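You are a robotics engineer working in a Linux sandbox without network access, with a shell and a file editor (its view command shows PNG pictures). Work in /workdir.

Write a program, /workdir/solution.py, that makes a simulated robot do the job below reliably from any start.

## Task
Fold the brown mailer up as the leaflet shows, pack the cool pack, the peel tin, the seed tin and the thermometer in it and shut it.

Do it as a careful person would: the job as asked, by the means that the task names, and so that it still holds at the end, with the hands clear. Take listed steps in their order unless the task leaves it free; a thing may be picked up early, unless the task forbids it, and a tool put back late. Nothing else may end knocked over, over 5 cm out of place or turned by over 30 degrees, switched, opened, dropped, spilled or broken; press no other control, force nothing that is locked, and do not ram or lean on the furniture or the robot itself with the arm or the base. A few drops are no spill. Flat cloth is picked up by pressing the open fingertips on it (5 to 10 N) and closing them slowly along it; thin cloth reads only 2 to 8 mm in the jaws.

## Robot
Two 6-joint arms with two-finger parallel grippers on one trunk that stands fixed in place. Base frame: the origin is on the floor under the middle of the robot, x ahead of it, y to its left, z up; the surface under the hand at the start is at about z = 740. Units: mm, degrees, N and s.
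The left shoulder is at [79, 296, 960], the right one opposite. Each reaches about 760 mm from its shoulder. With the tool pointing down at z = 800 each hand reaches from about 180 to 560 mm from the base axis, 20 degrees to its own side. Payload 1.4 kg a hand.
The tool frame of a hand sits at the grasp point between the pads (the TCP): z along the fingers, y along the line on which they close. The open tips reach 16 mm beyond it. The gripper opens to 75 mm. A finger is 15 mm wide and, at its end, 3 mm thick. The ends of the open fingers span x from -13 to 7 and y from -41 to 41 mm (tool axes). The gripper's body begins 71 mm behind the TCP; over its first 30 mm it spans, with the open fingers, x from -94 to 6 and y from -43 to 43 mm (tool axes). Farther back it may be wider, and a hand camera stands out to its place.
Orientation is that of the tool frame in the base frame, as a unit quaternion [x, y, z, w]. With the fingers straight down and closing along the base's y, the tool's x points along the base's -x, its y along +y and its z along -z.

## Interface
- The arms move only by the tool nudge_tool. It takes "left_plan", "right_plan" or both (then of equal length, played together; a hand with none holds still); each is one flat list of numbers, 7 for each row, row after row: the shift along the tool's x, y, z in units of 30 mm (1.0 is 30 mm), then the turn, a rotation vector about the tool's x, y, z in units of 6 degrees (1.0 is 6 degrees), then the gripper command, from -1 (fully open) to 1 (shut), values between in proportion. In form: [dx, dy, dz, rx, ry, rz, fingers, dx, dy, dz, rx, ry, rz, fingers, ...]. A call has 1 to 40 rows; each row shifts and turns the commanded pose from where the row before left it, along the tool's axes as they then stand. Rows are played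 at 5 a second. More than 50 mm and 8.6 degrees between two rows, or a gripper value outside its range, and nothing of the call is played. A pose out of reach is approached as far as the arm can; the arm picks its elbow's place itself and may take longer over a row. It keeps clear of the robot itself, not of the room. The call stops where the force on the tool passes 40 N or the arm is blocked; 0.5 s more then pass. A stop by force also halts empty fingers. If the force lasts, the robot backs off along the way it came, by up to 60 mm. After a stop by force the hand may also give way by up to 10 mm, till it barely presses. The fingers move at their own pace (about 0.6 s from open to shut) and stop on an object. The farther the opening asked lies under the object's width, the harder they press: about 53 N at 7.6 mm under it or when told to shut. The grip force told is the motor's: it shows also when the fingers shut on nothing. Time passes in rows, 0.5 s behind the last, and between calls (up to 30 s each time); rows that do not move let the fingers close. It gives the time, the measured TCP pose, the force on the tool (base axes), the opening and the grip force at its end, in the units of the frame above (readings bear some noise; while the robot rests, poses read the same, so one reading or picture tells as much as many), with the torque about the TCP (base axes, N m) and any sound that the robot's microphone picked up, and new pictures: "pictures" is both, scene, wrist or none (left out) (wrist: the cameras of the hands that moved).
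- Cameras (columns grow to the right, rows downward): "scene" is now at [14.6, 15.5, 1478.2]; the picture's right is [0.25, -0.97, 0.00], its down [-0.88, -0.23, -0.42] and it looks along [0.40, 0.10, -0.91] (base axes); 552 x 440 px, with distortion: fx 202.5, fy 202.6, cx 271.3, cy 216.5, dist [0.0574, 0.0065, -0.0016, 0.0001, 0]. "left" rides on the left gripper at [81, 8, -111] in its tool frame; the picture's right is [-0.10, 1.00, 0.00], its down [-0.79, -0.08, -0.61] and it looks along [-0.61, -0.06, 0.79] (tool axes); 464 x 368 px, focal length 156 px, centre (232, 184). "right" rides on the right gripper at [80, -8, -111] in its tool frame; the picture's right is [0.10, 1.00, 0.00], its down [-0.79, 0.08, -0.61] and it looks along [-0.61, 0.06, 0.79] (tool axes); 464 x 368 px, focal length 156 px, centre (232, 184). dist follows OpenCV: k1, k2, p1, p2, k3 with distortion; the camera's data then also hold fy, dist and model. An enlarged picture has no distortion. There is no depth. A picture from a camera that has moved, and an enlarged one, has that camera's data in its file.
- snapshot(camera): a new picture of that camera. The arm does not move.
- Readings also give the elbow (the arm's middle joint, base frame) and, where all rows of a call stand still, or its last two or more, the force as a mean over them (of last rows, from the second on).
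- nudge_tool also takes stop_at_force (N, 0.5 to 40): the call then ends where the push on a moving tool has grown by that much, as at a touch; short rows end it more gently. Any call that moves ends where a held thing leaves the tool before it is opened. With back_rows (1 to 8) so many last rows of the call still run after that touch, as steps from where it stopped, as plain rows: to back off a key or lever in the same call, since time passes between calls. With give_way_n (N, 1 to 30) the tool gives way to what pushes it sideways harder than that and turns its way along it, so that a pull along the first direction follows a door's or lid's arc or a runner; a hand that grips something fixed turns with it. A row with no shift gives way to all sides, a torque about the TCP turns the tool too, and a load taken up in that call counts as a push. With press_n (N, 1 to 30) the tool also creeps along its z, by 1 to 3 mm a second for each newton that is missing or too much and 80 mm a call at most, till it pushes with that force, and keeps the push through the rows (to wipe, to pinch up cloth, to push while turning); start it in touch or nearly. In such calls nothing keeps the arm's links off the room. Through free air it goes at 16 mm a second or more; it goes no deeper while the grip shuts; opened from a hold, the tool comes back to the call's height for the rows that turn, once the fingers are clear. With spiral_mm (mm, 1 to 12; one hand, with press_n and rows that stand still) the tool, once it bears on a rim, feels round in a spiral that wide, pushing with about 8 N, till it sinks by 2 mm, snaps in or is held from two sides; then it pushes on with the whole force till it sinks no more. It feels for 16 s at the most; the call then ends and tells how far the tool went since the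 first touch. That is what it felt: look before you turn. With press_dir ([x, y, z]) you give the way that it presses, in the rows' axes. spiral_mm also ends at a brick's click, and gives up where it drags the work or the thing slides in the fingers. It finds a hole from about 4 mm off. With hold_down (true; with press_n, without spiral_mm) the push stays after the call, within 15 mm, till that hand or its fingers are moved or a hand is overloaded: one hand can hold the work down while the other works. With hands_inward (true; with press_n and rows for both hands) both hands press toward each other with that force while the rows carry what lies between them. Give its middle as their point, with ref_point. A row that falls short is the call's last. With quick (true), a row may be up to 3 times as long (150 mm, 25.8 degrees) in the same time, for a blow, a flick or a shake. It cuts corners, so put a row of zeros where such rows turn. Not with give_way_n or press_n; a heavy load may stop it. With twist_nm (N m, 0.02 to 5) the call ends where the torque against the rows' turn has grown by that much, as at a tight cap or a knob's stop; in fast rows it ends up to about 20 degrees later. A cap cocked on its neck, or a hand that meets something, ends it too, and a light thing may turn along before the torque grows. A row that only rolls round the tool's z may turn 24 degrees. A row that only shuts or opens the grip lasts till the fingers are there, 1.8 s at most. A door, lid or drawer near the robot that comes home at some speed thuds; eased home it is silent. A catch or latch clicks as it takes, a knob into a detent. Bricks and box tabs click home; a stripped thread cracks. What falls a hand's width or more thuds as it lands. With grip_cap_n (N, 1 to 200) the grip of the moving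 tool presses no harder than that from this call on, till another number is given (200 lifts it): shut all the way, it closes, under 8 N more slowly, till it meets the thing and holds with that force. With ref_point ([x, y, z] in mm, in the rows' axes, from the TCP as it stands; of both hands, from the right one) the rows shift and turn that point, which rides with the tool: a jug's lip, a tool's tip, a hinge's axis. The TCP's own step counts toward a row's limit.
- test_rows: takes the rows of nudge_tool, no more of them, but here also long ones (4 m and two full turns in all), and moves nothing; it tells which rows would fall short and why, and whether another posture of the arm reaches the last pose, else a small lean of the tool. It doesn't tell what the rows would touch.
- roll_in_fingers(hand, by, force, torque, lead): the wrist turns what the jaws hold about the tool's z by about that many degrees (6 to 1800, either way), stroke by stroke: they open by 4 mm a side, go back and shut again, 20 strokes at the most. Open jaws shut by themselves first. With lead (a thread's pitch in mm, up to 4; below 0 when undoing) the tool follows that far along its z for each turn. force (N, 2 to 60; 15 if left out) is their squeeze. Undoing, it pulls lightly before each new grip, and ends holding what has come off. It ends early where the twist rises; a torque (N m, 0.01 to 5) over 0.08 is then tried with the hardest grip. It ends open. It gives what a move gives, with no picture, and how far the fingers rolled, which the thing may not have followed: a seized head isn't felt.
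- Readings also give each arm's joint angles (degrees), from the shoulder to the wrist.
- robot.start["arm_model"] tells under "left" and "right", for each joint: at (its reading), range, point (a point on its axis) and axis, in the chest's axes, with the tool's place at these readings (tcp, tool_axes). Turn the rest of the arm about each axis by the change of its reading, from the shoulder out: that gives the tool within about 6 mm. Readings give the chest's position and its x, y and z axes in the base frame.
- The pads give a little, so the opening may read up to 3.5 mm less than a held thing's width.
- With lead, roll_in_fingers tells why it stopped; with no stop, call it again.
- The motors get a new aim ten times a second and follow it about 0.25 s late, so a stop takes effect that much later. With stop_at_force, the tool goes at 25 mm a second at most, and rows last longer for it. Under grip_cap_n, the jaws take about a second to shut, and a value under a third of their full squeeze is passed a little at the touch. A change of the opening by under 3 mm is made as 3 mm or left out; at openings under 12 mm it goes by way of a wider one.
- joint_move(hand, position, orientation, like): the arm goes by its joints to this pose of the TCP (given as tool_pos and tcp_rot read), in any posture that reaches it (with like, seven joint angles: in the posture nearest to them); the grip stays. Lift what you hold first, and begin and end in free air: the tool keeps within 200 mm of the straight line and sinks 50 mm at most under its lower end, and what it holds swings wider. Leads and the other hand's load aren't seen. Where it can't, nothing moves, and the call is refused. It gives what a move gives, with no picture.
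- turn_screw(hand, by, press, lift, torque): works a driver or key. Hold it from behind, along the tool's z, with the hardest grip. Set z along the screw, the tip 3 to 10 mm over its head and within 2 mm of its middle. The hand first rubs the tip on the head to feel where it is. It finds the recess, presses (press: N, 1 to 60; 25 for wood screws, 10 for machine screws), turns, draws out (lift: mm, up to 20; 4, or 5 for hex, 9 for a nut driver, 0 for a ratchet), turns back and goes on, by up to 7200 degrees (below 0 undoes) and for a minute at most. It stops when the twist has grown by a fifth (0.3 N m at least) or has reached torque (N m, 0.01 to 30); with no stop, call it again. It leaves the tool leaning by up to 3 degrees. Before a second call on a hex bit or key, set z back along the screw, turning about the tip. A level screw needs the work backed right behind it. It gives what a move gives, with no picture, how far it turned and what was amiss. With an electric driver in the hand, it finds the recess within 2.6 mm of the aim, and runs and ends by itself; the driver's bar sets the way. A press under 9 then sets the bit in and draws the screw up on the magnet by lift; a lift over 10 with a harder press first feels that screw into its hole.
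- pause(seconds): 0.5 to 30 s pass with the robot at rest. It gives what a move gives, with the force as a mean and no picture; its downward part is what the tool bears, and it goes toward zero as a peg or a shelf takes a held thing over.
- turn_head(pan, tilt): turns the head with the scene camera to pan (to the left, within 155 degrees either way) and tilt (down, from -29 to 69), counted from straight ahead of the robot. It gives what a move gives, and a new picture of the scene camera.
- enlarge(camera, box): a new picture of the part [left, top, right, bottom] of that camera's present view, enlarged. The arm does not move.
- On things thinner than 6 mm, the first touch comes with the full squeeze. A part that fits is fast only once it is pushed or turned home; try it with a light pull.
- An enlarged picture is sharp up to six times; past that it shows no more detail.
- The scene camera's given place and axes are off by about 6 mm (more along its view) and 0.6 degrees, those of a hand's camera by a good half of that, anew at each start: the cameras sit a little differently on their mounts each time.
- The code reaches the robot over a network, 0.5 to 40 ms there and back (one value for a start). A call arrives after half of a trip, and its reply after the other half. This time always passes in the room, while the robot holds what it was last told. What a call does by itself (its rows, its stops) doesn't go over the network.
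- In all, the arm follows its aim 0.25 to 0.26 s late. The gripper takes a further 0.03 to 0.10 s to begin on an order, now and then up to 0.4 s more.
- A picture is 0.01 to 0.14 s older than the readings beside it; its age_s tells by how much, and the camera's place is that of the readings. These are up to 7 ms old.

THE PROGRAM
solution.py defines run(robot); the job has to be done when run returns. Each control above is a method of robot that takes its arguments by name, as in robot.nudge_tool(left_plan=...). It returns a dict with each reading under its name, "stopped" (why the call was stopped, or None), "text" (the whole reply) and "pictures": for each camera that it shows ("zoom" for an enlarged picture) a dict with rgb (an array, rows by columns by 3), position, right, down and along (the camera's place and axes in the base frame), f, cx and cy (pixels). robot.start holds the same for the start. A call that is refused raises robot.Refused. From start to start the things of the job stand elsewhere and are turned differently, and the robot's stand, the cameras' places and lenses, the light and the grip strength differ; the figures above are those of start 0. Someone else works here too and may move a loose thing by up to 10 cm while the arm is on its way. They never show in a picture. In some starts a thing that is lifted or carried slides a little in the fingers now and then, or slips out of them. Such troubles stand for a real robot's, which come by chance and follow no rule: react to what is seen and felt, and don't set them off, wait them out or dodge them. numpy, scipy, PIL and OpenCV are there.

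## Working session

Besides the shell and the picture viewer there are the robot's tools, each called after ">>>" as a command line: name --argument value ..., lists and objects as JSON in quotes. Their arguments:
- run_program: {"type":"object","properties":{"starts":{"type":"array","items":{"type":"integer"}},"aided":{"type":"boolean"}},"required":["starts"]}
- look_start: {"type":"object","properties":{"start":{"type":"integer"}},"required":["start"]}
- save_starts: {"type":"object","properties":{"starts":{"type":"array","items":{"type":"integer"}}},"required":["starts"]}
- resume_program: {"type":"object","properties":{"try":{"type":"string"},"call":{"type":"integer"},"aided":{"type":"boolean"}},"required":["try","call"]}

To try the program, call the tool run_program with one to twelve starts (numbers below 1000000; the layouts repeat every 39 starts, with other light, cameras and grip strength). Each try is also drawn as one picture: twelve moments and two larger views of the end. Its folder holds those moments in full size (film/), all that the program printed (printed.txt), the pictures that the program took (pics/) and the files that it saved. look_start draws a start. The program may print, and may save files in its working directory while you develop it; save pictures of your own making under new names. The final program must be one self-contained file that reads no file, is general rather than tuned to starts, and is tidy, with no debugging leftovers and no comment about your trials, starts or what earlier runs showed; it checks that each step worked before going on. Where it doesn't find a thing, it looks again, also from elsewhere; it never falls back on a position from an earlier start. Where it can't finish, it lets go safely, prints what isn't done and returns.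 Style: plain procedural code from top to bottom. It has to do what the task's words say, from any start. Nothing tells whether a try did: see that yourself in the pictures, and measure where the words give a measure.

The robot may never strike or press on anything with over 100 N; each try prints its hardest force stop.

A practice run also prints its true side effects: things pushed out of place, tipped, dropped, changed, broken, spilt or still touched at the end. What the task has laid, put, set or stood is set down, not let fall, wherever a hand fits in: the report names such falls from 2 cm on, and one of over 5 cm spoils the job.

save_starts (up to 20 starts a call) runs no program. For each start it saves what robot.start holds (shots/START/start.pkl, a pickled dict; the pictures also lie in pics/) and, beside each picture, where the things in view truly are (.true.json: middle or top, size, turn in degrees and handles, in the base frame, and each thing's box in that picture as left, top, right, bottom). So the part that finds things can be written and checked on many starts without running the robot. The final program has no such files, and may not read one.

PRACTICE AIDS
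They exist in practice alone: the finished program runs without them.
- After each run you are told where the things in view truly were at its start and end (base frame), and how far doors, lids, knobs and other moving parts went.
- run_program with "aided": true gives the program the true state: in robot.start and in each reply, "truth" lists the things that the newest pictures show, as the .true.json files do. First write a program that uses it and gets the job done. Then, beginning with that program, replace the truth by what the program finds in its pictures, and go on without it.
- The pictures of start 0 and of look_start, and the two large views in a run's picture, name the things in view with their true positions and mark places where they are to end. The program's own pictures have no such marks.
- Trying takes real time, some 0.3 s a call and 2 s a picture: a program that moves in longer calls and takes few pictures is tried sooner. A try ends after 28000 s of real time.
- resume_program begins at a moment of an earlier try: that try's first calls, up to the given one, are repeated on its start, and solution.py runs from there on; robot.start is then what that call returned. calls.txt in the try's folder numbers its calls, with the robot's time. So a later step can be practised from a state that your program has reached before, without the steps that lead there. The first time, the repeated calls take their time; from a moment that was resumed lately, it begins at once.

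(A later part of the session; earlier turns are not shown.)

>>> run_program --starts '[78,87,88,98,60,92,101,105,117,133,137,140]' --aided true

```text
start 78: the program ran to its end; ended at 965 s after 544 calls; force stops 0; side effects: none; picture: runs/124_start78/film.png
truly, at the start (base frame, mm): brown mailer middle [357.0, 28.0, 741.0], turned 11.0 degrees; cool pack middle [332.0, 493.0, 749.0], turned -48.0 degrees; brown mailer inside top [356.0, 32.0, 743.0], turned 11.0 degrees; peel tin middle [207.0, 375.0, 749.0], turned 32.0 degrees; seed tin middle [401.0, -173.0, 749.0], turned 23.0 degrees; thermometer middle [270.0, -282.0, 748.0], turned 95.0 degrees; brown mailer tuck flap middle [307.0, 273.0, 741.0], turned to -0.0 degrees (shut 90.0, open 0.0); brown mailer lid middle [323.0, 194.0, 741.0], turned to -0.0 degrees (shut 90.0, open 0.0); brown mailer left lid wing middle [221.0, 175.0, 741.0], turned to 0.0 degrees (shut 90.0, open 0.0); brown mailer right lid wing middle [424.0, 216.0, 741.0], turned to 0.0 degrees (shut 90.0, open 0.0); brown mailer back wall middle [340.0, 112.0, 741.0], turned to -0.0 degrees (shut 90.0, open 0.0); brown mailer left back ear middle [227.0, 88.0, 741.0], turned to 0.0 degrees (shut 90.0, open 0.0); brown mailer right back ear middle [452.0, 133.0, 741.0], turned to 0.0 degrees (shut 90.0, open 0.0); brown mailer left outer wall middle [236.0, 4.0, 741.0], turned to -0.0 degrees (shut 90.0, open 0.0); brown mailer right outer wall middle [477.0, 52.0, 741.0], turned to -0.0 degrees (shut 90.0, open 0.0); brown mailer left wall top middle [205.0, -3.0, 741.0], turned to -0.0 degrees (shut 90.0, open 0.0)
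truly, at the end (base frame, mm): brown mailer middle [406.0, -4.0, 741.0], turned -87.0 degrees; brown mailer right wall top middle [411.0, -94.0, 799.0], turned to 91.7 degrees (shut 90.0, open 0.0); brown mailer left wall top middle [401.0, 86.0, 799.0], turned to 93.0 degrees (shut 90.0, open 0.0); brown mailer right outer wall middle [411.0, -97.0, 771.0], turned to 89.5 degrees (shut 90.0, open 0.0); brown mailer left front ear middle [369.0, 84.0, 770.0], turned to 89.5 degrees (shut 90.0, open 0.0); brown mailer right inner wall middle [411.0, -90.0, 771.0], turned to 87.6 degrees (shut 90.0, open 0.0); brown mailer left outer wall middle [400.0, 90.0, 771.0], turned to 89.5 degrees (shut 90.0, open 0.0); brown mailer right lid wing middle [411.0, -83.0, 776.0], turned to 96.2 degrees (shut 90.0, open 0.0); brown mailer left inner wall middle [401.0, 82.0, 771.0], turned to 86.3 degrees (shut 90.0, open 0.0); brown mailer left lid wing middle [401.0, 76.0, 776.0], turned to 95.1 degrees (shut 90.0, open 0.0); brown mailer front wall middle [349.0, -7.0, 770.0], turned to 89.1 degrees (shut 90.0, open 0.0); brown mailer tuck flap middle [352.0, -7.0, 769.0], turned to 88.5 degrees (shut 90.0, open 0.0); brown mailer lid middle [406.0, -4.0, 797.0], turned to 91.1 degrees (shut 90.0, open 0.0); brown mailer back wall middle [462.0, 0.0, 771.0], turned to 91.3 degrees (shut 90.0, open 0.0); leaflet middle [710.0, 171.0, 873.0], turned -83.0 degrees
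truly, parts that move: brown mailer tuck flap turns from 90 (shut) to 0 (open) degrees: -0 at the start, -0 to 126.1 on the way, 88.5 at the end; brown mailer lid turns from 90 (shut) to 0 (open) degrees: -0 at the start, -53.6 to 91.1 on the way, 91.1 at the end; brown mailer left lid wing turns from 90 (shut) to 0 (open) degrees: 0 at the start, 0 to 160.5 on the way, 95.1 at the end; brown mailer right lid wing turns from 90 (shut) to 0 (open) degrees: 0 at the start, -7.4 to 162.5 on the way, 96.2 at the end; brown mailer back wall turns from 90 (shut) to 0 (open) degrees: -0 at the start, -0.4 to 152.1 on the way, 91.3 at the end; brown mailer left back ear turns from 90 (shut) to 0 (open) degrees: 0 at the start, -43.4 to 143.1 on the way, 89.5 at the end; brown mailer right back ear turns from 90 (shut) to 0 (open) degrees: 0 at the start, -43.4 to 142.5 on the way, 89.5 at the end; brown mailer left outer wall turns from 90 (shut) to 0 (open) degrees: -0 at the start, -0.2 to 90.5 on the way, 89.5 at the end
171 STOPPED stopped in row 6 (left hand): the held thing left the tool; the commanded pose i
303 STOPPED stopped in row 8 (right hand): the held thing left the tool; the commanded pose 
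348 STOPPED stopped in row 8 (left hand): the held thing left the tool; the commanded pose i
405 AGAIN packing the peel tin
The mailer is folded, packed and shut.

start 87: the program ran to its end; ended at 1030 s after 595 calls; force stops 1, the hardest at 41 N; side effects: none; picture: runs/124_start87/film.png
truly, at the start (base frame, mm): brown mailer middle [407.0, 2.0, 741.0], turned -135.0 degrees; cool pack middle [350.0, 171.0, 749.0], turned 14.0 degrees; brown mailer inside top [410.0, -1.0, 743.0], turned -135.0 degrees; peel tin middle [471.0, 295.0, 749.0], turned 148.0 degrees; seed tin middle [491.0, -374.0, 749.0], turned -12.0 degrees; thermometer middle [368.0, -455.0, 748.0], turned -128.0 degrees; brown mailer front wall middle [347.0, 63.0, 741.0], turned to 0.0 degrees (shut 90.0, open 0.0); brown mailer left front ear middle [430.0, 143.0, 741.0], turned to -0.0 degrees (shut 90.0, open 0.0); brown mailer right front ear middle [267.0, -19.0, 741.0], turned to -0.0 degrees (shut 90.0, open 0.0); brown mailer left outer wall middle [494.0, 88.0, 741.0], turned to -0.0 degrees (shut 90.0, open 0.0); brown mailer right inner wall middle [275.0, -129.0, 741.0], turned to 0.0 degrees (shut 90.0, open 0.0); brown mailer right wall top middle [297.0, -107.0, 741.0], turned to 0.0 degrees (shut 90.0, open 0.0); brown mailer left wall top middle [517.0, 111.0, 741.0], turned to 0.0 degrees (shut 90.0, open 0.0); brown mailer right outer wall middle [320.0, -84.0, 741.0], turned to -0.0 degrees (shut 90.0, open 0.0); brown mailer right back ear middle [385.0, -138.0, 741.0], turned to 0.0 degrees (shut 90.0, open 0.0); brown mailer left inner wall middle [540.0, 133.0, 741.0], turned to 0.0 degrees (shut 90.0, open 0.0)
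truly, at the end (base frame, mm): brown mailer middle [402.0, 9.0, 741.0], turned -92.0 degrees; brown mailer left wall top middle [405.0, 99.0, 799.0], turned to 92.6 degrees (shut 90.0, open 0.0); brown mailer left front ear middle [373.0, 100.0, 770.0], turned to 89.5 degrees (shut 90.0, open 0.0); brown mailer left outer wall middle [405.0, 102.0, 771.0], turned to 89.5 degrees (shut 90.0, open 0.0); brown mailer left inner wall middle [405.0, 95.0, 771.0], turned to 86.7 degrees (shut 90.0, open 0.0); brown mailer right wall top middle [399.0, -81.0, 800.0], turned to 89.2 degrees (shut 90.0, open 0.0); brown mailer left lid wing middle [405.0, 89.0, 776.0], turned to 95.5 degrees (shut 90.0, open 0.0); brown mailer right front ear middle [367.0, -80.0, 770.0], turned to 89.5 degrees (shut 90.0, open 0.0); brown mailer right outer wall middle [399.0, -85.0, 771.0], turned to 89.5 degrees (shut 90.0, open 0.0); brown mailer right inner wall middle [399.0, -77.0, 771.0], turned to 90.1 degrees (shut 90.0, open 0.0); brown mailer right lid wing middle [400.0, -71.0, 776.0], turned to 95.2 degrees (shut 90.0, open 0.0); brown mailer front wall middle [345.0, 11.0, 770.0], turned to 89.1 degrees (shut 90.0, open 0.0); brown mailer tuck flap middle [348.0, 11.0, 769.0], turned to 88.5 degrees (shut 90.0, open 0.0); brown mailer lid middle [402.0, 9.0, 797.0], turned to 91.1 degrees (shut 90.0, open 0.0); brown mailer back wall middle [458.0, 7.0, 771.0], turned to 91.3 degrees (shut 90.0, open 0.0)
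truly, parts that move: brown mailer front wall turns from 90 (shut) to 0 (open) degrees: 0 at the start, 0 to 150.2 on the way, 89.1 at the end; brown mailer left front ear turns from 90 (shut) to 0 (open) degrees: -0 at the start, -41.9 to 151.5 on the way, 89.5 at the end; brown mailer right front ear turns from 90 (shut) to 0 (open) degrees: -0 at the start, -41.9 to 148.6 on the way, 89.5 at the end; brown mailer left outer wall turns from 90 (shut) to 0 (open) degrees: -0 at the start, -0.2 to 90.4 on the way, 89.5 at the end; brown mailer right inner wall turns from 90 (shut) to 0 (open) degrees: 0 at the start, -0.1 to 111.9 on the way, 90.1 at the end; brown mailer right wall top turns from 90 (shut) to 0 (open) degrees: 0 at the start, -0.3 to 91.9 on the way, 89.2 at the end; brown mailer left wall top turns from 90 (shut) to 0 (open) degrees: 0 at the start, -1.4 to 99.5 on the way, 92.6 at the end; brown mailer right outer wall turns from 90 (shut) to 0 (open) degrees: -0 at the start, -0.2 to 90.4 on the way, 89.5 at the end
121 AGAIN sliding the blank into place
187 STOPPED stopped in row 6 (right hand): the held thing left the tool; the commanded pose 
316 STOPPED stopped in row 4 (right hand): the held thing left the tool; the commanded pose 
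318 STOPPED stopped in row 7 (right hand): the held thing left the tool; the commanded pose 
319 STOPPED stopped in row 1 (right hand): the held thing left the tool; the commanded pose 
320 STOPPED stopped in row 1 (right hand): the held thing left the tool; the commanded pose 
321 STOPPED stopped in row 2 (right hand): the held thing left the tool; the commanded pose 
322 STOPPED stopped in row 2 (right hand): the held thing left the tool; the commanded pose 
326 STOPPED stopped in row 14 (right hand): the force on the tool passed its limit at 41 N (
326 FAILED folding the right side wall stopped in row 14 (right hand): the force on the tool passed its limit at 41 N (the readings are from after the stop); the commanded pose is now the measured one
334 AGAIN folding the right side wall
342 STOPPED stopped in row 8 (right hand): the held thing left the tool; the commanded pose 
388 STOPPED stopped in row 8 (left hand): the held thing left the tool; the commanded pose i
414 FAILED packing the cool pack the thing is no longer there
428 AGAIN packing the cool pack
The mailer is folded, packed and shut.

start 88: the program ran to its end; ended at 83 s after 72 calls; force stops 0; side effects: none; picture: runs/124_start88/film.png
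truly, at the start (base frame, mm): brown mailer middle [456.0, 132.0, 741.0], turned -85.0 degrees; cool pack middle [624.0, 457.0, 749.0], turned 40.0 degrees; brown mailer inside top [460.0, 132.0, 743.0], turned -85.0 degrees; peel tin middle [532.0, 439.0, 749.0], turned -73.0 degrees; seed tin middle [359.0, -145.0, 749.0], turned -173.0 degrees; thermometer middle [375.0, -67.0, 748.0], turned 44.0 degrees; brown mailer right front ear middle [382.0, 10.0, 741.0], turned to -0.0 degrees (shut 90.0, open 0.0); brown mailer front wall middle [371.0, 124.0, 741.0], turned to 0.0 degrees (shut 90.0, open 0.0); brown mailer right outer wall middle [467.0, 10.0, 741.0], turned to -0.0 degrees (shut 90.0, open 0.0); brown mailer right wall top middle [470.0, -22.0, 741.0], turned to 0.0 degrees (shut 90.0, open 0.0); brown mailer right inner wall middle [473.0, -54.0, 741.0], turned to 0.0 degrees (shut 90.0, open 0.0); brown mailer left front ear middle [361.0, 239.0, 741.0], turned to -0.0 degrees (shut 90.0, open 0.0); brown mailer right back ear middle [550.0, 25.0, 741.0], turned to 0.0 degrees (shut 90.0, open 0.0); brown mailer left inner wall middle [439.0, 318.0, 741.0], turned to 0.0 degrees (shut 90.0, open 0.0); brown mailer back wall middle [541.0, 140.0, 741.0], turned to -0.0 degrees (shut 90.0, open 0.0); brown mailer left outer wall middle [444.0, 254.0, 741.0], turned to -0.0 degrees (shut 90.0, open 0.0)
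truly, at the end (base frame, mm): brown mailer middle [456.0, 132.0, 741.0], turned -85.0 degrees; cool pack middle [624.0, 457.0, 749.0], turned 40.0 degrees; brown mailer inside top [460.0, 132.0, 743.0], turned -85.0 degrees; peel tin middle [532.0, 439.0, 749.0], turned -73.0 degrees; seed tin middle [359.0, -145.0, 749.0], turned -173.0 degrees; thermometer middle [375.0, -67.0, 748.0], turned 44.0 degrees; brown mailer left front ear middle [361.0, 239.0, 741.0], turned to -0.0 degrees (shut 90.0, open 0.0); brown mailer left inner wall middle [439.0, 318.0, 741.0], turned to 0.0 degrees (shut 90.0, open 0.0); brown mailer left wall top middle [442.0, 286.0, 741.0], turned to 0.0 degrees (shut 90.0, open 0.0); brown mailer left outer wall middle [444.0, 254.0, 741.0], turned to -0.0 degrees (shut 90.0, open 0.0); brown mailer front wall middle [371.0, 124.0, 741.0], turned to 0.0 degrees (shut 90.0, open 0.0); brown mailer left back ear middle [529.0, 254.0, 741.0], turned to 0.0 degrees (shut 90.0, open 0.0); brown mailer back wall middle [541.0, 140.0, 741.0], turned to -0.0 degrees (shut 90.0, open 0.0); brown mailer right inner wall middle [473.0, -54.0, 741.0], turned to 0.0 degrees (shut 90.0, open 0.0); brown mailer right front ear middle [382.0, 10.0, 741.0], turned to -0.0 degrees (shut 90.0, open 0.0); brown mailer left lid wing middle [616.0, 250.0, 741.0], turned to 0.0 degrees (shut 90.0, open 0.0)
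truly, parts that move: brown mailer right front ear turns from 90 (shut) to 0 (open) degrees: -0 at the start, -0 to -0 on the way, -0 at the end; brown mailer front wall turns from 90 (shut) to 0 (open) degrees: 0 at the start, 0 to 0 on the way, 0 at the end; brown mailer right outer wall turns from 90 (shut) to 0 (open) degrees: -0 at the start, -0 to -0 on the way, -0 at the end; brown mailer right wall top turns from 90 (shut) to 0 (open) degrees: 0 at the start, 0 to 0 on the way, 0 at the end; brown mailer right inner wall turns from 90 (shut) to 0 (open) degrees: 0 at the start, 0 to 0 on the way, 0 at the end; brown mailer left front ear turns from 90 (shut) to 0 (open) degrees: -0 at the start, -0 to -0 on the way, -0 at the end; brown mailer right back ear turns from 90 (shut) to 0 (open) degrees: 0 at the start, 0 to 0 on the way, 0 at the end; brown mailer left inner wall turns from 90 (shut) to 0 (open) degrees: 0 at the start, 0 to 0 on the way, 0 at the end
Gave up at the peel tin is not to be found. Not done: laying it out, the front and back walls, the right ears, the left ears, the right side wall, the left side wall, packing, shutting the mailer

start 98: the program ran to its end; ended at 1023 s after 585 calls; force stops 1, the hardest at 40 N; side effects: none; picture: runs/124_start98/film.png
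truly, at the start (base frame, mm): brown mailer middle [356.0, 3.0, 741.0], turned 16.0 degrees; cool pack middle [250.0, 310.0, 749.0], turned 170.0 degrees; brown mailer inside top [355.0, 6.0, 743.0], turned 16.0 degrees; peel tin middle [576.0, 310.0, 749.0], turned 18.0 degrees; seed tin middle [506.0, -219.0, 749.0], turned 147.0 degrees; thermometer middle [245.0, -253.0, 748.0], turned 177.0 degrees; brown mailer front wall middle [379.0, -80.0, 741.0], turned to 0.0 degrees (shut 90.0, open 0.0); brown mailer left front ear middle [268.0, -109.0, 741.0], turned to -0.0 degrees (shut 90.0, open 0.0); brown mailer left outer wall middle [238.0, -30.0, 741.0], turned to -0.0 degrees (shut 90.0, open 0.0); brown mailer left wall top middle [207.0, -39.0, 741.0], turned to -0.0 degrees (shut 90.0, open 0.0); brown mailer lid middle [311.0, 166.0, 741.0], turned to -0.0 degrees (shut 90.0, open 0.0); brown mailer left inner wall middle [177.0, -48.0, 741.0], turned to 0.0 degrees (shut 90.0, open 0.0); brown mailer tuck flap middle [289.0, 243.0, 741.0], turned to -0.0 degrees (shut 90.0, open 0.0); brown mailer left lid wing middle [211.0, 139.0, 741.0], turned to 0.0 degrees (shut 90.0, open 0.0); brown mailer back wall middle [333.0, 85.0, 741.0], turned to -0.0 degrees (shut 90.0, open 0.0); brown mailer left back ear middle [223.0, 53.0, 741.0], turned to 0.0 degrees (shut 90.0, open 0.0)
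truly, at the end (base frame, mm): brown mailer middle [412.0, -2.0, 741.0], turned -90.0 degrees; brown mailer left wall top middle [413.0, 88.0, 799.0], turned to 92.8 degrees (shut 90.0, open 0.0); brown mailer left front ear middle [381.0, 88.0, 770.0], turned to 89.5 degrees (shut 90.0, open 0.0); brown mailer right wall top middle [411.0, -93.0, 799.0], turned to 91.6 degrees (shut 90.0, open 0.0); brown mailer right front ear middle [379.0, -92.0, 770.0], turned to 89.5 degrees (shut 90.0, open 0.0); brown mailer left outer wall middle [413.0, 91.0, 771.0], turned to 89.5 degrees (shut 90.0, open 0.0); brown mailer right outer wall middle [411.0, -96.0, 771.0], turned to 89.5 degrees (shut 90.0, open 0.0); brown mailer left inner wall middle [413.0, 84.0, 771.0], turned to 86.5 degrees (shut 90.0, open 0.0); brown mailer left lid wing middle [413.0, 78.0, 776.0], turned to 95.2 degrees (shut 90.0, open 0.0); brown mailer right inner wall middle [411.0, -89.0, 771.0], turned to 87.7 degrees (shut 90.0, open 0.0); brown mailer right lid wing middle [412.0, -82.0, 776.0], turned to 96.2 degrees (shut 90.0, open 0.0); brown mailer front wall middle [355.0, -2.0, 770.0], turned to 89.1 degrees (shut 90.0, open 0.0); brown mailer tuck flap middle [358.0, -2.0, 769.0], turned to 88.5 degrees (shut 90.0, open 0.0); brown mailer lid middle [412.0, -2.0, 797.0], turned to 91.1 degrees (shut 90.0, open 0.0); brown mailer back wall middle [468.0, -3.0, 771.0], turned to 91.3 degrees (shut 90.0, open 0.0)
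truly, parts that move: brown mailer front wall turns from 90 (shut) to 0 (open) degrees: 0 at the start, 0 to 152.7 on the way, 89.1 at the end; brown mailer left front ear turns from 90 (shut) to 0 (open) degrees: -0 at the start, -51.2 to 155.1 on the way, 89.5 at the end; brown mailer left outer wall turns from 90 (shut) to 0 (open) degrees: -0 at the start, -0.2 to 90.4 on the way, 89.5 at the end; brown mailer left wall top turns from 90 (shut) to 0 (open) degrees: -0 at the start, -1.2 to 99.4 on the way, 92.8 at the end; brown mailer lid turns from 90 (shut) to 0 (open) degrees: -0 at the start, -49.2 to 91.1 on the way, 91.1 at the end; brown mailer left inner wall turns from 90 (shut) to 0 (open) degrees: 0 at the start, -0.1 to 111.5 on the way, 86.5 at the end; brown mailer tuck flap turns from 90 (shut) to 0 (open) degrees: -0 at the start, -0 to 129.2 on the way, 88.5 at the end; brown mailer left lid wing turns from 90 (shut) to 0 (open) degrees: 0 at the start, 0 to 162.1 on the way, 95.2 at the end
276 STOPPED stopped in row 17 (left hand): the force on the tool passed its limit at 40 N (t
276 FAILED folding the right ears in stopped in row 17 (left hand): the force on the tool passed its limit at 40 N (the readings are from after the stop); the commanded pose is now the measured one
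284 AGAIN folding the right ears in
295 AGAIN folding the right ears in
361 STOPPED stopped in row 8 (right hand): the held thing left the tool; the commanded pose 
568 STOPPED stopped in row 2 (right hand): the held thing left the tool; the commanded pose 
570 STOPPED stopped in row 8 (right hand): the held thing left the tool; the commanded pose 
The mailer is folded, packed and shut.

start 60: the program ran to its end; ended at 986 s after 559 calls; force stops 0; side effects: none; picture: runs/124_start60/film.png
truly, at the start (base frame, mm): brown mailer middle [389.0, -7.0, 741.0], turned 41.0 degrees; cool pack middle [386.0, 360.0, 749.0], turned -120.0 degrees; brown mailer inside top [387.0, -4.0, 743.0], turned 41.0 degrees; peel tin middle [610.0, 251.0, 749.0], turned 120.0 degrees; seed tin middle [529.0, -241.0, 749.0], turned 27.0 degrees; thermometer middle [424.0, -229.0, 748.0], turned -109.0 degrees; brown mailer right lid wing middle [356.0, 190.0, 741.0], turned to 0.0 degrees (shut 90.0, open 0.0); brown mailer right back ear middle [421.0, 132.0, 741.0], turned to 0.0 degrees (shut 90.0, open 0.0); brown mailer lid middle [278.0, 121.0, 741.0], turned to -0.0 degrees (shut 90.0, open 0.0); brown mailer back wall middle [333.0, 58.0, 741.0], turned to -0.0 degrees (shut 90.0, open 0.0); brown mailer tuck flap middle [226.0, 182.0, 741.0], turned to -0.0 degrees (shut 90.0, open 0.0); brown mailer right outer wall middle [482.0, 73.0, 741.0], turned to -0.0 degrees (shut 90.0, open 0.0); brown mailer right wall top middle [506.0, 95.0, 741.0], turned to 0.0 degrees (shut 90.0, open 0.0); brown mailer right inner wall middle [530.0, 115.0, 741.0], turned to 0.0 degrees (shut 90.0, open 0.0); brown mailer left lid wing middle [200.0, 54.0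, 741.0], turned to 0.0 degrees (shut 90.0, open 0.0); brown mailer left back ear middle [247.0, -18.0, 741.0], turned to 0.0 degrees (shut 90.0, open 0.0)
truly, at the end (base frame, mm): brown mailer middle [415.0, 3.0, 741.0], turned -92.0 degrees; brown mailer left wall top middle [418.0, 93.0, 799.0], turned to 93.9 degrees (shut 90.0, open 0.0); brown mailer left front ear middle [386.0, 94.0, 770.0], turned to 89.5 degrees (shut 90.0, open 0.0); brown mailer right wall top middle [412.0, -87.0, 799.0], turned to 91.8 degrees (shut 90.0, open 0.0); brown mailer left outer wall middle [418.0, 97.0, 771.0], turned to 89.5 degrees (shut 90.0, open 0.0); brown mailer right front ear middle [380.0, -86.0, 770.0], turned to 89.5 degrees (shut 90.0, open 0.0); brown mailer left inner wall middle [418.0, 90.0, 771.0], turned to 85.4 degrees (shut 90.0, open 0.0); brown mailer right outer wall middle [412.0, -90.0, 771.0], turned to 89.5 degrees (shut 90.0, open 0.0); brown mailer left lid wing middle [418.0, 83.0, 776.0], turned to 95.8 degrees (shut 90.0, open 0.0); brown mailer right inner wall middle [412.0, -83.0, 771.0], turned to 87.4 degrees (shut 90.0, open 0.0); brown mailer right lid wing middle [412.0, -76.0, 776.0], turned to 96.8 degrees (shut 90.0, open 0.0); brown mailer front wall middle [358.0, 5.0, 770.0], turned to 89.1 degrees (shut 90.0, open 0.0); brown mailer tuck flap middle [361.0, 5.0, 769.0], turned to 88.5 degrees (shut 90.0, open 0.0); brown mailer lid middle [415.0, 3.0, 797.0], turned to 91.1 degrees (shut 90.0, open 0.0); brown mailer back wall middle [471.0, 1.0, 771.0], turned to 91.3 degrees (shut 90.0, open 0.0)
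truly, parts that move: brown mailer right lid wing turns from 90 (shut) to 0 (open) degrees: 0 at the start, -7.7 to 163.4 on the way, 96.8 at the end; brown mailer right back ear turns from 90 (shut) to 0 (open) degrees: 0 at the start, -36.7 to 141.2 on the way, 89.5 at the end; brown mailer lid turns from 90 (shut) to 0 (open) degrees: -0 at the start, -51.7 to 91.1 on the way, 91.1 at the end; brown mailer back wall turns from 90 (shut) to 0 (open) degrees: -0 at the start, -0 to 150.4 on the way, 91.3 at the end; brown mailer tuck flap turns from 90 (shut) to 0 (open) degrees: -0 at the start, -0 to 129.2 on the way, 88.5 at the end; brown mailer right outer wall turns from 90 (shut) to 0 (open) degrees: -0 at the start, -0.2 to 90.4 on the way, 89.5 at the end; brown mailer right wall top turns from 90 (shut) to 0 (open) degrees: 0 at the start, -0.5 to 94 on the way, 91.8 at the end; brown mailer right inner wall turns from 90 (shut) to 0 (open) degrees: 0 at the start, 0 to 110.8 on the way, 87.4 at the end
138 AGAIN sliding the blank into place
206 STOPPED stopped in row 6 (left hand): the held thing left the tool; the commanded pose i
336 STOPPED stopped in row 8 (right hand): the held thing left the tool; the commanded pose 
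380 STOPPED stopped in row 7 (left hand): the held thing left the tool; the commanded pose i
The mailer is folded, packed and shut.

start 92: the program ran to its end; ended at 993 s after 571 calls; force stops 0; side effects: none; picture: runs/124_start92/film.png
truly, at the start (base frame, mm): brown mailer middle [485.0, -81.0, 741.0], turned 143.0 degrees; cool pack middle [591.0, 151.0, 749.0], turned 30.0 degrees; brown mailer inside top [482.0, -84.0, 743.0], turned 143.0 degrees; peel tin middle [426.0, 287.0, 749.0], turned 79.0 degrees; seed tin middle [353.0, -461.0, 749.0], turned -169.0 degrees; thermometer middle [672.0, -282.0, 748.0], turned 36.0 degrees; brown mailer right inner wall middle [336.0, 32.0, 741.0], turned to 0.0 degrees (shut 90.0, open 0.0); brown mailer right wall top middle [361.0, 13.0, 741.0], turned to 0.0 degrees (shut 90.0, open 0.0); brown mailer right outer wall middle [387.0, -7.0, 741.0], turned to -0.0 degrees (shut 90.0, open 0.0); brown mailer right front ear middle [444.0, 56.0, 741.0], turned to -0.0 degrees (shut 90.0, open 0.0); brown mailer right lid wing middle [300.0, -154.0, 741.0], turned to 0.0 degrees (shut 90.0, open 0.0); brown mailer right back ear middle [342.0, -78.0, 741.0], turned to 0.0 degrees (shut 90.0, open 0.0); brown mailer lid middle [382.0, -216.0, 741.0], turned to -0.0 degrees (shut 90.0, open 0.0); brown mailer tuck flap middle [334.0, -280.0, 741.0], turned to -0.0 degrees (shut 90.0, open 0.0); brown mailer back wall middle [433.0, -149.0, 741.0], turned to -0.0 degrees (shut 90.0, open 0.0); brown mailer front wall middle [536.0, -13.0, 741.0], turned to 0.0 degrees (shut 90.0, open 0.0)
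truly, at the end (base frame, mm): brown mailer middle [399.0, -8.0, 741.0], turned -90.0 degrees; brown mailer right wall top middle [399.0, -99.0, 800.0], turned to 88.4 degrees (shut 90.0, open 0.0); brown mailer left wall top middle [398.0, 82.0, 799.0], turned to 92.9 degrees (shut 90.0, open 0.0); brown mailer right front ear middle [367.0, -99.0, 770.0], turned to 89.5 degrees (shut 90.0, open 0.0); brown mailer left front ear middle [366.0, 82.0, 770.0], turned to 89.5 degrees (shut 90.0, open 0.0); brown mailer right outer wall middle [399.0, -102.0, 771.0], turned to 89.5 degrees (shut 90.0, open 0.0); brown mailer left outer wall middle [398.0, 85.0, 771.0], turned to 89.5 degrees (shut 90.0, open 0.0); brown mailer right inner wall middle [399.0, -95.0, 771.0], turned to 90.9 degrees (shut 90.0, open 0.0); brown mailer left inner wall middle [398.0, 78.0, 771.0], turned to 86.4 degrees (shut 90.0, open 0.0); brown mailer right lid wing middle [399.0, -88.0, 776.0], turned to 95.5 degrees (shut 90.0, open 0.0); brown mailer left lid wing middle [399.0, 71.0, 776.0], turned to 96.0 degrees (shut 90.0, open 0.0); brown mailer front wall middle [342.0, -9.0, 770.0], turned to 89.1 degrees (shut 90.0, open 0.0); brown mailer tuck flap middle [345.0, -9.0, 769.0], turned to 88.5 degrees (shut 90.0, open 0.0); brown mailer lid middle [399.0, -8.0, 797.0], turned to 91.1 degrees (shut 90.0, open 0.0); brown mailer back wall middle [455.0, -8.0, 771.0], turned to 91.3 degrees (shut 90.0, open 0.0)
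truly, parts that move: brown mailer right inner wall turns from 90 (shut) to 0 (open) degrees: 0 at the start, 0 to 111 on the way, 90.9 at the end; brown mailer right wall top turns from 90 (shut) to 0 (open) degrees: 0 at the start, -0.5 to 92 on the way, 88.4 at the end; brown mailer right outer wall turns from 90 (shut) to 0 (open) degrees: -0 at the start, -0.3 to 90.4 on the way, 89.5 at the end; brown mailer right front ear turns from 90 (shut) to 0 (open) degrees: -0 at the start, -51.1 to 149 on the way, 89.5 at the end; brown mailer right lid wing turns from 90 (shut) to 0 (open) degrees: 0 at the start, 0 to 161.3 on the way, 95.5 at the end; brown mailer right back ear turns from 90 (shut) to 0 (open) degrees: 0 at the start, -46.7 to 142 on the way, 89.5 at the end; brown mailer lid turns from 90 (shut) to 0 (open) degrees: -0 at the start, -54.2 to 91.1 on the way, 91.1 at the end; brown mailer tuck flap turns from 90 (shut) to 0 (open) degrees: -0 at the start, -0 to 130.5 on the way, 88.5 at the end
138 AGAIN sliding the blank into place
146 AGAIN sliding the blank into place
342 STOPPED stopped in row 4 (right hand): the held thing left the tool; the commanded pose 
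344 STOPPED stopped in row 7 (right hand): the held thing left the tool; the commanded pose 
The mailer is folded, packed and shut.

start 101: the program ran to its end; ended at 1062 s after 615 calls; force stops 0; side effects: none; picture: runs/124_start101/film.png
truly, at the start (base frame, mm): brown mailer middle [303.0, -31.0, 741.0], turned -142.0 degrees; cool pack middle [293.0, 180.0, 749.0], turned -122.0 degrees; brown mailer inside top [306.0, -34.0, 743.0], turned -142.0 degrees; peel tin middle [359.0, 291.0, 749.0], turned 53.0 degrees; seed tin middle [426.0, -335.0, 749.0], turned -100.0 degrees; thermometer middle [231.0, -273.0, 748.0], turned 95.0 degrees; brown mailer right back ear middle [265.0, -168.0, 741.0], turned to 0.0 degrees (shut 90.0, open 0.0); brown mailer right lid wing middle [328.0, -229.0, 741.0], turned to 0.0 degrees (shut 90.0, open 0.0); brown mailer back wall middle [356.0, -98.0, 741.0], turned to -0.0 degrees (shut 90.0, open 0.0); brown mailer front wall middle [250.0, 36.0, 741.0], turned to 0.0 degrees (shut 90.0, open 0.0); brown mailer right outer wall middle [207.0, -107.0, 741.0], turned to -0.0 degrees (shut 90.0, open 0.0); brown mailer left front ear middle [341.0, 106.0, 741.0], turned to -0.0 degrees (shut 90.0, open 0.0); brown mailer lid middle [408.0, -164.0, 741.0], turned to -0.0 degrees (shut 90.0, open 0.0); brown mailer right wall top middle [182.0, -127.0, 741.0], turned to 0.0 degrees (shut 90.0, open 0.0); brown mailer right inner wall middle [157.0, -147.0, 741.0], turned to 0.0 degrees (shut 90.0, open 0.0); brown mailer left outer wall middle [399.0, 45.0, 741.0], turned to -0.0 degrees (shut 90.0, open 0.0)
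truly, at the end (base frame, mm): brown mailer middle [412.0, 10.0, 741.0], turned -92.0 degrees; brown mailer left wall top middle [416.0, 100.0, 799.0], turned to 92.7 degrees (shut 90.0, open 0.0); brown mailer left front ear middle [384.0, 101.0, 770.0], turned to 89.5 degrees (shut 90.0, open 0.0); brown mailer left outer wall middle [416.0, 104.0, 771.0], turned to 89.5 degrees (shut 90.0, open 0.0); brown mailer right wall top middle [409.0, -80.0, 800.0], turned to 86.5 degrees (shut 90.0, open 0.0); brown mailer right front ear middle [377.0, -79.0, 770.0], turned to 89.5 degrees (shut 90.0, open 0.0); brown mailer left inner wall middle [416.0, 96.0, 771.0], turned to 86.6 degrees (shut 90.0, open 0.0); brown mailer left lid wing middle [416.0, 90.0, 776.0], turned to 95.9 degrees (shut 90.0, open 0.0); brown mailer right outer wall middle [409.0, -83.0, 771.0], turned to 89.5 degrees (shut 90.0, open 0.0); brown mailer right inner wall middle [409.0, -76.0, 771.0], turned to 92.8 degrees (shut 90.0, open 0.0); brown mailer right lid wing middle [410.0, -70.0, 776.0], turned to 96.0 degrees (shut 90.0, open 0.0); brown mailer front wall middle [355.0, 12.0, 770.0], turned to 89.1 degrees (shut 90.0, open 0.0); brown mailer tuck flap middle [358.0, 12.0, 769.0], turned to 88.5 degrees (shut 90.0, open 0.0); brown mailer lid middle [413.0, 10.0, 797.0], turned to 91.1 degrees (shut 90.0, open 0.0); brown mailer back wall middle [468.0, 8.0, 771.0], turned to 91.3 degrees (shut 90.0, open 0.0)
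truly, parts that move: brown mailer right back ear turns from 90 (shut) to 0 (open) degrees: 0 at the start, -43.5 to 143.9 on the way, 89.5 at the end; brown mailer right lid wing turns from 90 (shut) to 0 (open) degrees: 0 at the start, 0 to 162 on the way, 96 at the end; brown mailer back wall turns from 90 (shut) to 0 (open) degrees: -0 at the start, -0.6 to 152.1 on the way, 91.3 at the end; brown mailer front wall turns from 90 (shut) to 0 (open) degrees: 0 at the start, 0 to 147.1 on the way, 89.1 at the end; brown mailer right outer wall turns from 90 (shut) to 0 (open) degrees: -0 at the start, -0.1 to 90.6 on the way, 89.5 at the end; brown mailer left front ear turns from 90 (shut) to 0 (open) degrees: -0 at the start, -28.2 to 149.5 on the way, 89.5 at the end; brown mailer lid turns from 90 (shut) to 0 (open) degrees: -0 at the start, -53.3 to 91.1 on the way, 91.1 at the end; brown mailer right wall top turns from 90 (shut) to 0 (open) degrees: 0 at the start, -1.4 to 92.4 on the way, 86.5 at the end
160 AGAIN sliding the blank into place
218 AGAIN lifting the front wall
370 STOPPED stopped in row 4 (right hand): the held thing left the tool; the commanded pose 
372 STOPPED stopped in row 7 (right hand): the held thing left the tool; the commanded pose 
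373 STOPPED stopped in row 5 (right hand): the held thing left the tool; the commanded pose 
402 AGAIN lifting the left inner wall
431 STOPPED stopped in row 8 (left hand): the held thing left the tool; the commanded pose i
The mailer is folded, packed and shut.

start 105: the program ran to its end; ended at 994 s after 568 calls; force stops 0; side effects: none; picture: runs/124_start105/film.png
truly, at the start (base frame, mm): brown mailer middle [307.0, -89.0, 741.0], turned -35.0 degrees; cool pack middle [240.0, 256.0, 749.0], turned -97.0 degrees; brown mailer inside top [310.0, -86.0, 743.0], turned -35.0 degrees; peel tin middle [356.0, 267.0, 749.0], turned -145.0 degrees; seed tin middle [256.0, -311.0, 749.0], turned 71.0 degrees; thermometer middle [210.0, -443.0, 748.0], turned -19.0 degrees; brown mailer right front ear middle [352.0, -224.0, 741.0], turned to -0.0 degrees (shut 90.0, open 0.0); brown mailer front wall middle [258.0, -159.0, 741.0], turned to 0.0 degrees (shut 90.0, open 0.0); brown mailer right outer wall middle [407.0, -160.0, 741.0], turned to -0.0 degrees (shut 90.0, open 0.0); brown mailer right wall top middle [434.0, -179.0, 741.0], turned to 0.0 degrees (shut 90.0, open 0.0); brown mailer right inner wall middle [459.0, -197.0, 741.0], turned to 0.0 degrees (shut 90.0, open 0.0); brown mailer left back ear middle [262.0, 46.0, 741.0], turned to 0.0 degrees (shut 90.0, open 0.0); brown mailer left lid wing middle [321.0, 110.0, 741.0], turned to 0.0 degrees (shut 90.0, open 0.0); brown mailer right back ear middle [450.0, -87.0, 741.0], turned to 0.0 degrees (shut 90.0, open 0.0); brown mailer left outer wall middle [207.0, -18.0, 741.0], turned to -0.0 degrees (shut 90.0, open 0.0); brown mailer left wall top middle [181.0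, 0.0, 741.0], turned to -0.0 degrees (shut 90.0, open 0.0)
truly, at the end (base frame, mm): brown mailer middle [399.0, -5.0, 741.0], turned -89.0 degrees; brown mailer right wall top middle [401.0, -95.0, 800.0], turned to 89.9 degrees (shut 90.0, open 0.0); brown mailer right front ear middle [369.0, -96.0, 770.0], turned to 89.5 degrees (shut 90.0, open 0.0); brown mailer left wall top middle [397.0, 85.0, 799.0], turned to 92.8 degrees (shut 90.0, open 0.0); brown mailer left front ear middle [365.0, 84.0, 770.0], turned to 89.5 degrees (shut 90.0, open 0.0); brown mailer right outer wall middle [401.0, -99.0, 771.0], turned to 89.5 degrees (shut 90.0, open 0.0); brown mailer left outer wall middle [396.0, 88.0, 771.0], turned to 89.5 degrees (shut 90.0, open 0.0); brown mailer right inner wall middle [401.0, -92.0, 771.0], turned to 89.4 degrees (shut 90.0, open 0.0); brown mailer left inner wall middle [397.0, 81.0, 771.0], turned to 86.4 degrees (shut 90.0, open 0.0); brown mailer right lid wing middle [401.0, -86.0, 776.0], turned to 94.0 degrees (shut 90.0, open 0.0); brown mailer left lid wing middle [397.0, 74.0, 776.0], turned to 96.3 degrees (shut 90.0, open 0.0); brown mailer front wall middle [342.0, -7.0, 770.0], turned to 89.1 degrees (shut 90.0, open 0.0); brown mailer tuck flap middle [345.0, -6.0, 769.0], turned to 88.5 degrees (shut 90.0, open 0.0); brown mailer lid middle [399.0, -5.0, 797.0], turned to 91.1 degrees (shut 90.0, open 0.0); brown mailer back wall middle [454.0, -4.0, 771.0], turned to 91.3 degrees (shut 90.0, open 0.0)
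truly, parts that move: brown mailer right front ear turns from 90 (shut) to 0 (open) degrees: -0 at the start, -45.5 to 147.7 on the way, 89.5 at the end; brown mailer front wall turns from 90 (shut) to 0 (open) degrees: 0 at the start, 0 to 151.1 on the way, 89.1 at the end; brown mailer right outer wall turns from 90 (shut) to 0 (open) degrees: -0 at the start, -0.2 to 90.4 on the way, 89.5 at the end; brown mailer right wall top turns from 90 (shut) to 0 (open) degrees: 0 at the start, -0.1 to 91.8 on the way, 89.9 at the end; brown mailer right inner wall turns from 90 (shut) to 0 (open) degrees: 0 at the start, 0 to 110.4 on the way, 89.4 at the end; brown mailer left back ear turns from 90 (shut) to 0 (open) degrees: 0 at the start, -42 to 146.1 on the way, 89.5 at the end; brown mailer left lid wing turns from 90 (shut) to 0 (open) degrees: 0 at the start, 0 to 163.2 on the way, 96.3 at the end; brown mailer right back ear turns from 90 (shut) to 0 (open) degrees: 0 at the start, -42 to 141.1 on the way, 89.5 at the end
321 STOPPED stopped in row 4 (right hand): the held thing left the tool; the commanded pose 
366 STOPPED stopped in row 8 (left hand): the held thing left the tool; the commanded pose i
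470 AGAIN packing the thermometer
The mailer is folded, packed and shut.

start 117: the program ran to its end; ended at 984 s after 553 calls; force stops 0; side effects: none; picture: runs/124_start117/film.png
truly, at the start (base frame, mm): brown mailer middle [357.0, 28.0, 741.0], turned 11.0 degrees; cool pack middle [332.0, 492.0, 749.0], turned -48.0 degrees; brown mailer inside top [356.0, 32.0, 743.0], turned 11.0 degrees; peel tin middle [208.0, 375.0, 749.0], turned 32.0 degrees; seed tin middle [401.0, -174.0, 749.0], turned 23.0 degrees; thermometer middle [270.0, -282.0, 748.0], turned 95.0 degrees; brown mailer left front ear middle [261.0, -77.0, 741.0], turned to -0.0 degrees (shut 90.0, open 0.0); brown mailer tuck flap middle [307.0, 273.0, 741.0], turned to -0.0 degrees (shut 90.0, open 0.0); brown mailer left outer wall middle [236.0, 4.0, 741.0], turned to -0.0 degrees (shut 90.0, open 0.0); brown mailer left wall top middle [205.0, -3.0, 741.0], turned to -0.0 degrees (shut 90.0, open 0.0); brown mailer front wall middle [373.0, -56.0, 741.0], turned to 0.0 degrees (shut 90.0, open 0.0); brown mailer left inner wall middle [174.0, -9.0, 741.0], turned to -0.0 degrees (shut 90.0, open 0.0); brown mailer lid middle [323.0, 194.0, 741.0], turned to -0.0 degrees (shut 90.0, open 0.0); brown mailer right lid wing middle [424.0, 215.0, 741.0], turned to 0.0 degrees (shut 90.0, open 0.0); brown mailer left back ear middle [227.0, 88.0, 741.0], turned to 0.0 degrees (shut 90.0, open 0.0); brown mailer back wall middle [340.0, 112.0, 741.0], turned to -0.0 degrees (shut 90.0, open 0.0)
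truly, at the end (base frame, mm): brown mailer middle [390.0, 15.0, 741.0], turned -91.0 degrees; brown mailer left wall top middle [392.0, 105.0, 799.0], turned to 92.9 degrees (shut 90.0, open 0.0); brown mailer left front ear middle [360.0, 106.0, 770.0], turned to 89.5 degrees (shut 90.0, open 0.0); brown mailer left outer wall middle [392.0, 109.0, 771.0], turned to 89.5 degrees (shut 90.0, open 0.0); brown mailer left inner wall middle [392.0, 101.0, 771.0], turned to 86.4 degrees (shut 90.0, open 0.0); brown mailer left lid wing middle [392.0, 95.0, 776.0], turned to 94.1 degrees (shut 90.0, open 0.0); brown mailer right wall top middle [388.0, -75.0, 799.0], turned to 92.0 degrees (shut 90.0, open 0.0); brown mailer right front ear middle [356.0, -75.0, 770.0], turned to 89.5 degrees (shut 90.0, open 0.0); brown mailer right outer wall middle [388.0, -79.0, 771.0], turned to 89.5 degrees (shut 90.0, open 0.0); brown mailer right inner wall middle [389.0, -71.0, 771.0], turned to 87.3 degrees (shut 90.0, open 0.0); brown mailer right lid wing middle [389.0, -65.0, 776.0], turned to 95.6 degrees (shut 90.0, open 0.0); brown mailer front wall middle [333.0, 16.0, 770.0], turned to 89.1 degrees (shut 90.0, open 0.0); brown mailer tuck flap middle [336.0, 16.0, 769.0], turned to 88.5 degrees (shut 90.0, open 0.0); brown mailer lid middle [390.0, 15.0, 797.0], turned to 91.1 degrees (shut 90.0, open 0.0); brown mailer back wall middle [446.0, 14.0, 771.0], turned to 91.3 degrees (shut 90.0, open 0.0); leaflet middle [710.0, 171.0, 873.0], turned -83.0 degrees
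truly, parts that move: brown mailer left front ear turns from 90 (shut) to 0 (open) degrees: -0 at the start, -29.7 to 152 on the way, 89.5 at the end; brown mailer tuck flap turns from 90 (shut) to 0 (open) degrees: -0 at the start, -0 to 130.7 on the way, 88.5 at the end; brown mailer left outer wall turns from 90 (shut) to 0 (open) degrees: -0 at the start, -0.2 to 90.5 on the way, 89.5 at the end; brown mailer left wall top turns from 90 (shut) to 0 (open) degrees: -0 at the start, -1.3 to 99.3 on the way, 92.9 at the end; brown mailer front wall turns from 90 (shut) to 0 (open) degrees: 0 at the start, 0 to 147.4 on the way, 89.1 at the end; brown mailer left inner wall turns from 90 (shut) to 0 (open) degrees: -0 at the start, -0.1 to 110.2 on the way, 86.4 at the end; brown mailer lid turns from 90 (shut) to 0 (open) degrees: -0 at the start, -54.5 to 91.1 on the way, 91.1 at the end; brown mailer right lid wing turns from 90 (shut) to 0 (open) degrees: 0 at the start, -7.6 to 161.4 on the way, 95.6 at the end
176 AGAIN lifting the tuck flap
313 STOPPED stopped in row 8 (right hand): the held thing left the tool; the commanded pose 
357 STOPPED stopped in row 8 (left hand): the held thing left the tool; the commanded pose i
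414 AGAIN packing the peel tin
The mailer is folded, packed and shut.

start 133: the program ran to its end; ended at 975 s after 543 calls; force stops 0; side effects: none; picture: runs/124_start133/film.png
truly, at the start (base frame, mm): brown mailer middle [311.0, 61.0, 741.0], turned -9.0 degrees; cool pack middle [257.0, 406.0, 749.0], turned 79.0 degrees; brown mailer inside top [312.0, 65.0, 743.0], turned -9.0 degrees; peel tin middle [392.0, 409.0, 749.0], turned 61.0 degrees; seed tin middle [265.0, -302.0, 749.0], turned -75.0 degrees; thermometer middle [327.0, -138.0, 748.0], turned -161.0 degrees; brown mailer front wall middle [299.0, -24.0, 741.0], turned to 0.0 degrees (shut 90.0, open 0.0); brown mailer right front ear middle [412.0, -40.0, 741.0], turned to -0.0 degrees (shut 90.0, open 0.0); brown mailer left front ear middle [185.0, -6.0, 741.0], turned to -0.0 degrees (shut 90.0, open 0.0); brown mailer right outer wall middle [432.0, 43.0, 741.0], turned to -0.0 degrees (shut 90.0, open 0.0); brown mailer lid middle [336.0, 228.0, 741.0], turned to -0.0 degrees (shut 90.0, open 0.0); brown mailer right wall top middle [464.0, 38.0, 741.0], turned to 0.0 degrees (shut 90.0, open 0.0); brown mailer back wall middle [324.0, 145.0, 741.0], turned to -0.0 degrees (shut 90.0, open 0.0); brown mailer tuck flap middle [348.0, 308.0, 741.0], turned to -0.0 degrees (shut 90.0, open 0.0); brown mailer left lid wing middle [234.0, 244.0, 741.0], turned to 0.0 degrees (shut 90.0, open 0.0); brown mailer right inner wall middle [496.0, 33.0, 741.0], turned to 0.0 degrees (shut 90.0, open 0.0)
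truly, at the end (base frame, mm): brown mailer middle [403.0, 9.0, 741.0], turned -89.0 degrees; brown mailer left wall top middle [401.0, 99.0, 799.0], turned to 92.7 degrees (shut 90.0, open 0.0); brown mailer left front ear middle [369.0, 99.0, 770.0], turned to 89.5 degrees (shut 90.0, open 0.0); brown mailer right wall top middle [405.0, -81.0, 799.0], turned to 92.0 degrees (shut 90.0, open 0.0); brown mailer left outer wall middle [401.0, 103.0, 771.0], turned to 89.5 degrees (shut 90.0, open 0.0); brown mailer right front ear middle [373.0, -82.0, 770.0], turned to 89.5 degrees (shut 90.0, open 0.0); brown mailer left inner wall middle [401.0, 96.0, 771.0], turned to 86.6 degrees (shut 90.0, open 0.0); brown mailer left lid wing middle [401.0, 89.0, 776.0], turned to 96.0 degrees (shut 90.0, open 0.0); brown mailer right outer wall middle [405.0, -84.0, 771.0], turned to 89.5 degrees (shut 90.0, open 0.0); brown mailer right inner wall middle [404.0, -77.0, 771.0], turned to 87.3 degrees (shut 90.0, open 0.0); brown mailer right lid wing middle [405.0, -70.0, 776.0], turned to 96.7 degrees (shut 90.0, open 0.0); brown mailer front wall middle [346.0, 8.0, 770.0], turned to 89.1 degrees (shut 90.0, open 0.0); brown mailer tuck flap middle [349.0, 8.0, 769.0], turned to 88.5 degrees (shut 90.0, open 0.0); brown mailer lid middle [403.0, 9.0, 797.0], turned to 91.1 degrees (shut 90.0, open 0.0); brown mailer back wall middle [458.0, 10.0, 771.0], turned to 91.3 degrees (shut 90.0, open 0.0)
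truly, parts that move: brown mailer front wall turns from 90 (shut) to 0 (open) degrees: 0 at the start, -0.2 to 149.3 on the way, 89.1 at the end; brown mailer right front ear turns from 90 (shut) to 0 (open) degrees: -0 at the start, -37.9 to 147.1 on the way, 89.5 at the end; brown mailer left front ear turns from 90 (shut) to 0 (open) degrees: -0 at the start, -37.9 to 149.7 on the way, 89.5 at the end; brown mailer right outer wall turns from 90 (shut) to 0 (open) degrees: -0 at the start, -0.5 to 90.4 on the way, 89.5 at the end; brown mailer lid turns from 90 (shut) to 0 (open) degrees: -0 at the start, -51.4 to 91.1 on the way, 91.1 at the end; brown mailer right wall top turns from 90 (shut) to 0 (open) degrees: 0 at the start, -2.5 to 94 on the way, 92 at the end; brown mailer back wall turns from 90 (shut) to 0 (open) degrees: -0 at the start, -0.4 to 151 on the way, 91.3 at the end; brown mailer tuck flap turns from 90 (shut) to 0 (open) degrees: -0 at the start, -0 to 129.4 on the way, 88.5 at the end
284 AGAIN lifting the right inner wall
318 STOPPED stopped in row 6 (right hand): the held thing left the tool; the commanded pose 
319 STOPPED stopped in row 1 (right hand): the held thing left the tool; the commanded pose 
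320 STOPPED stopped in row 5 (right hand): the held thing left the tool; the commanded pose 
364 STOPPED stopped in row 8 (left hand): the held thing left the tool; the commanded pose i
The mailer is folded, packed and shut.

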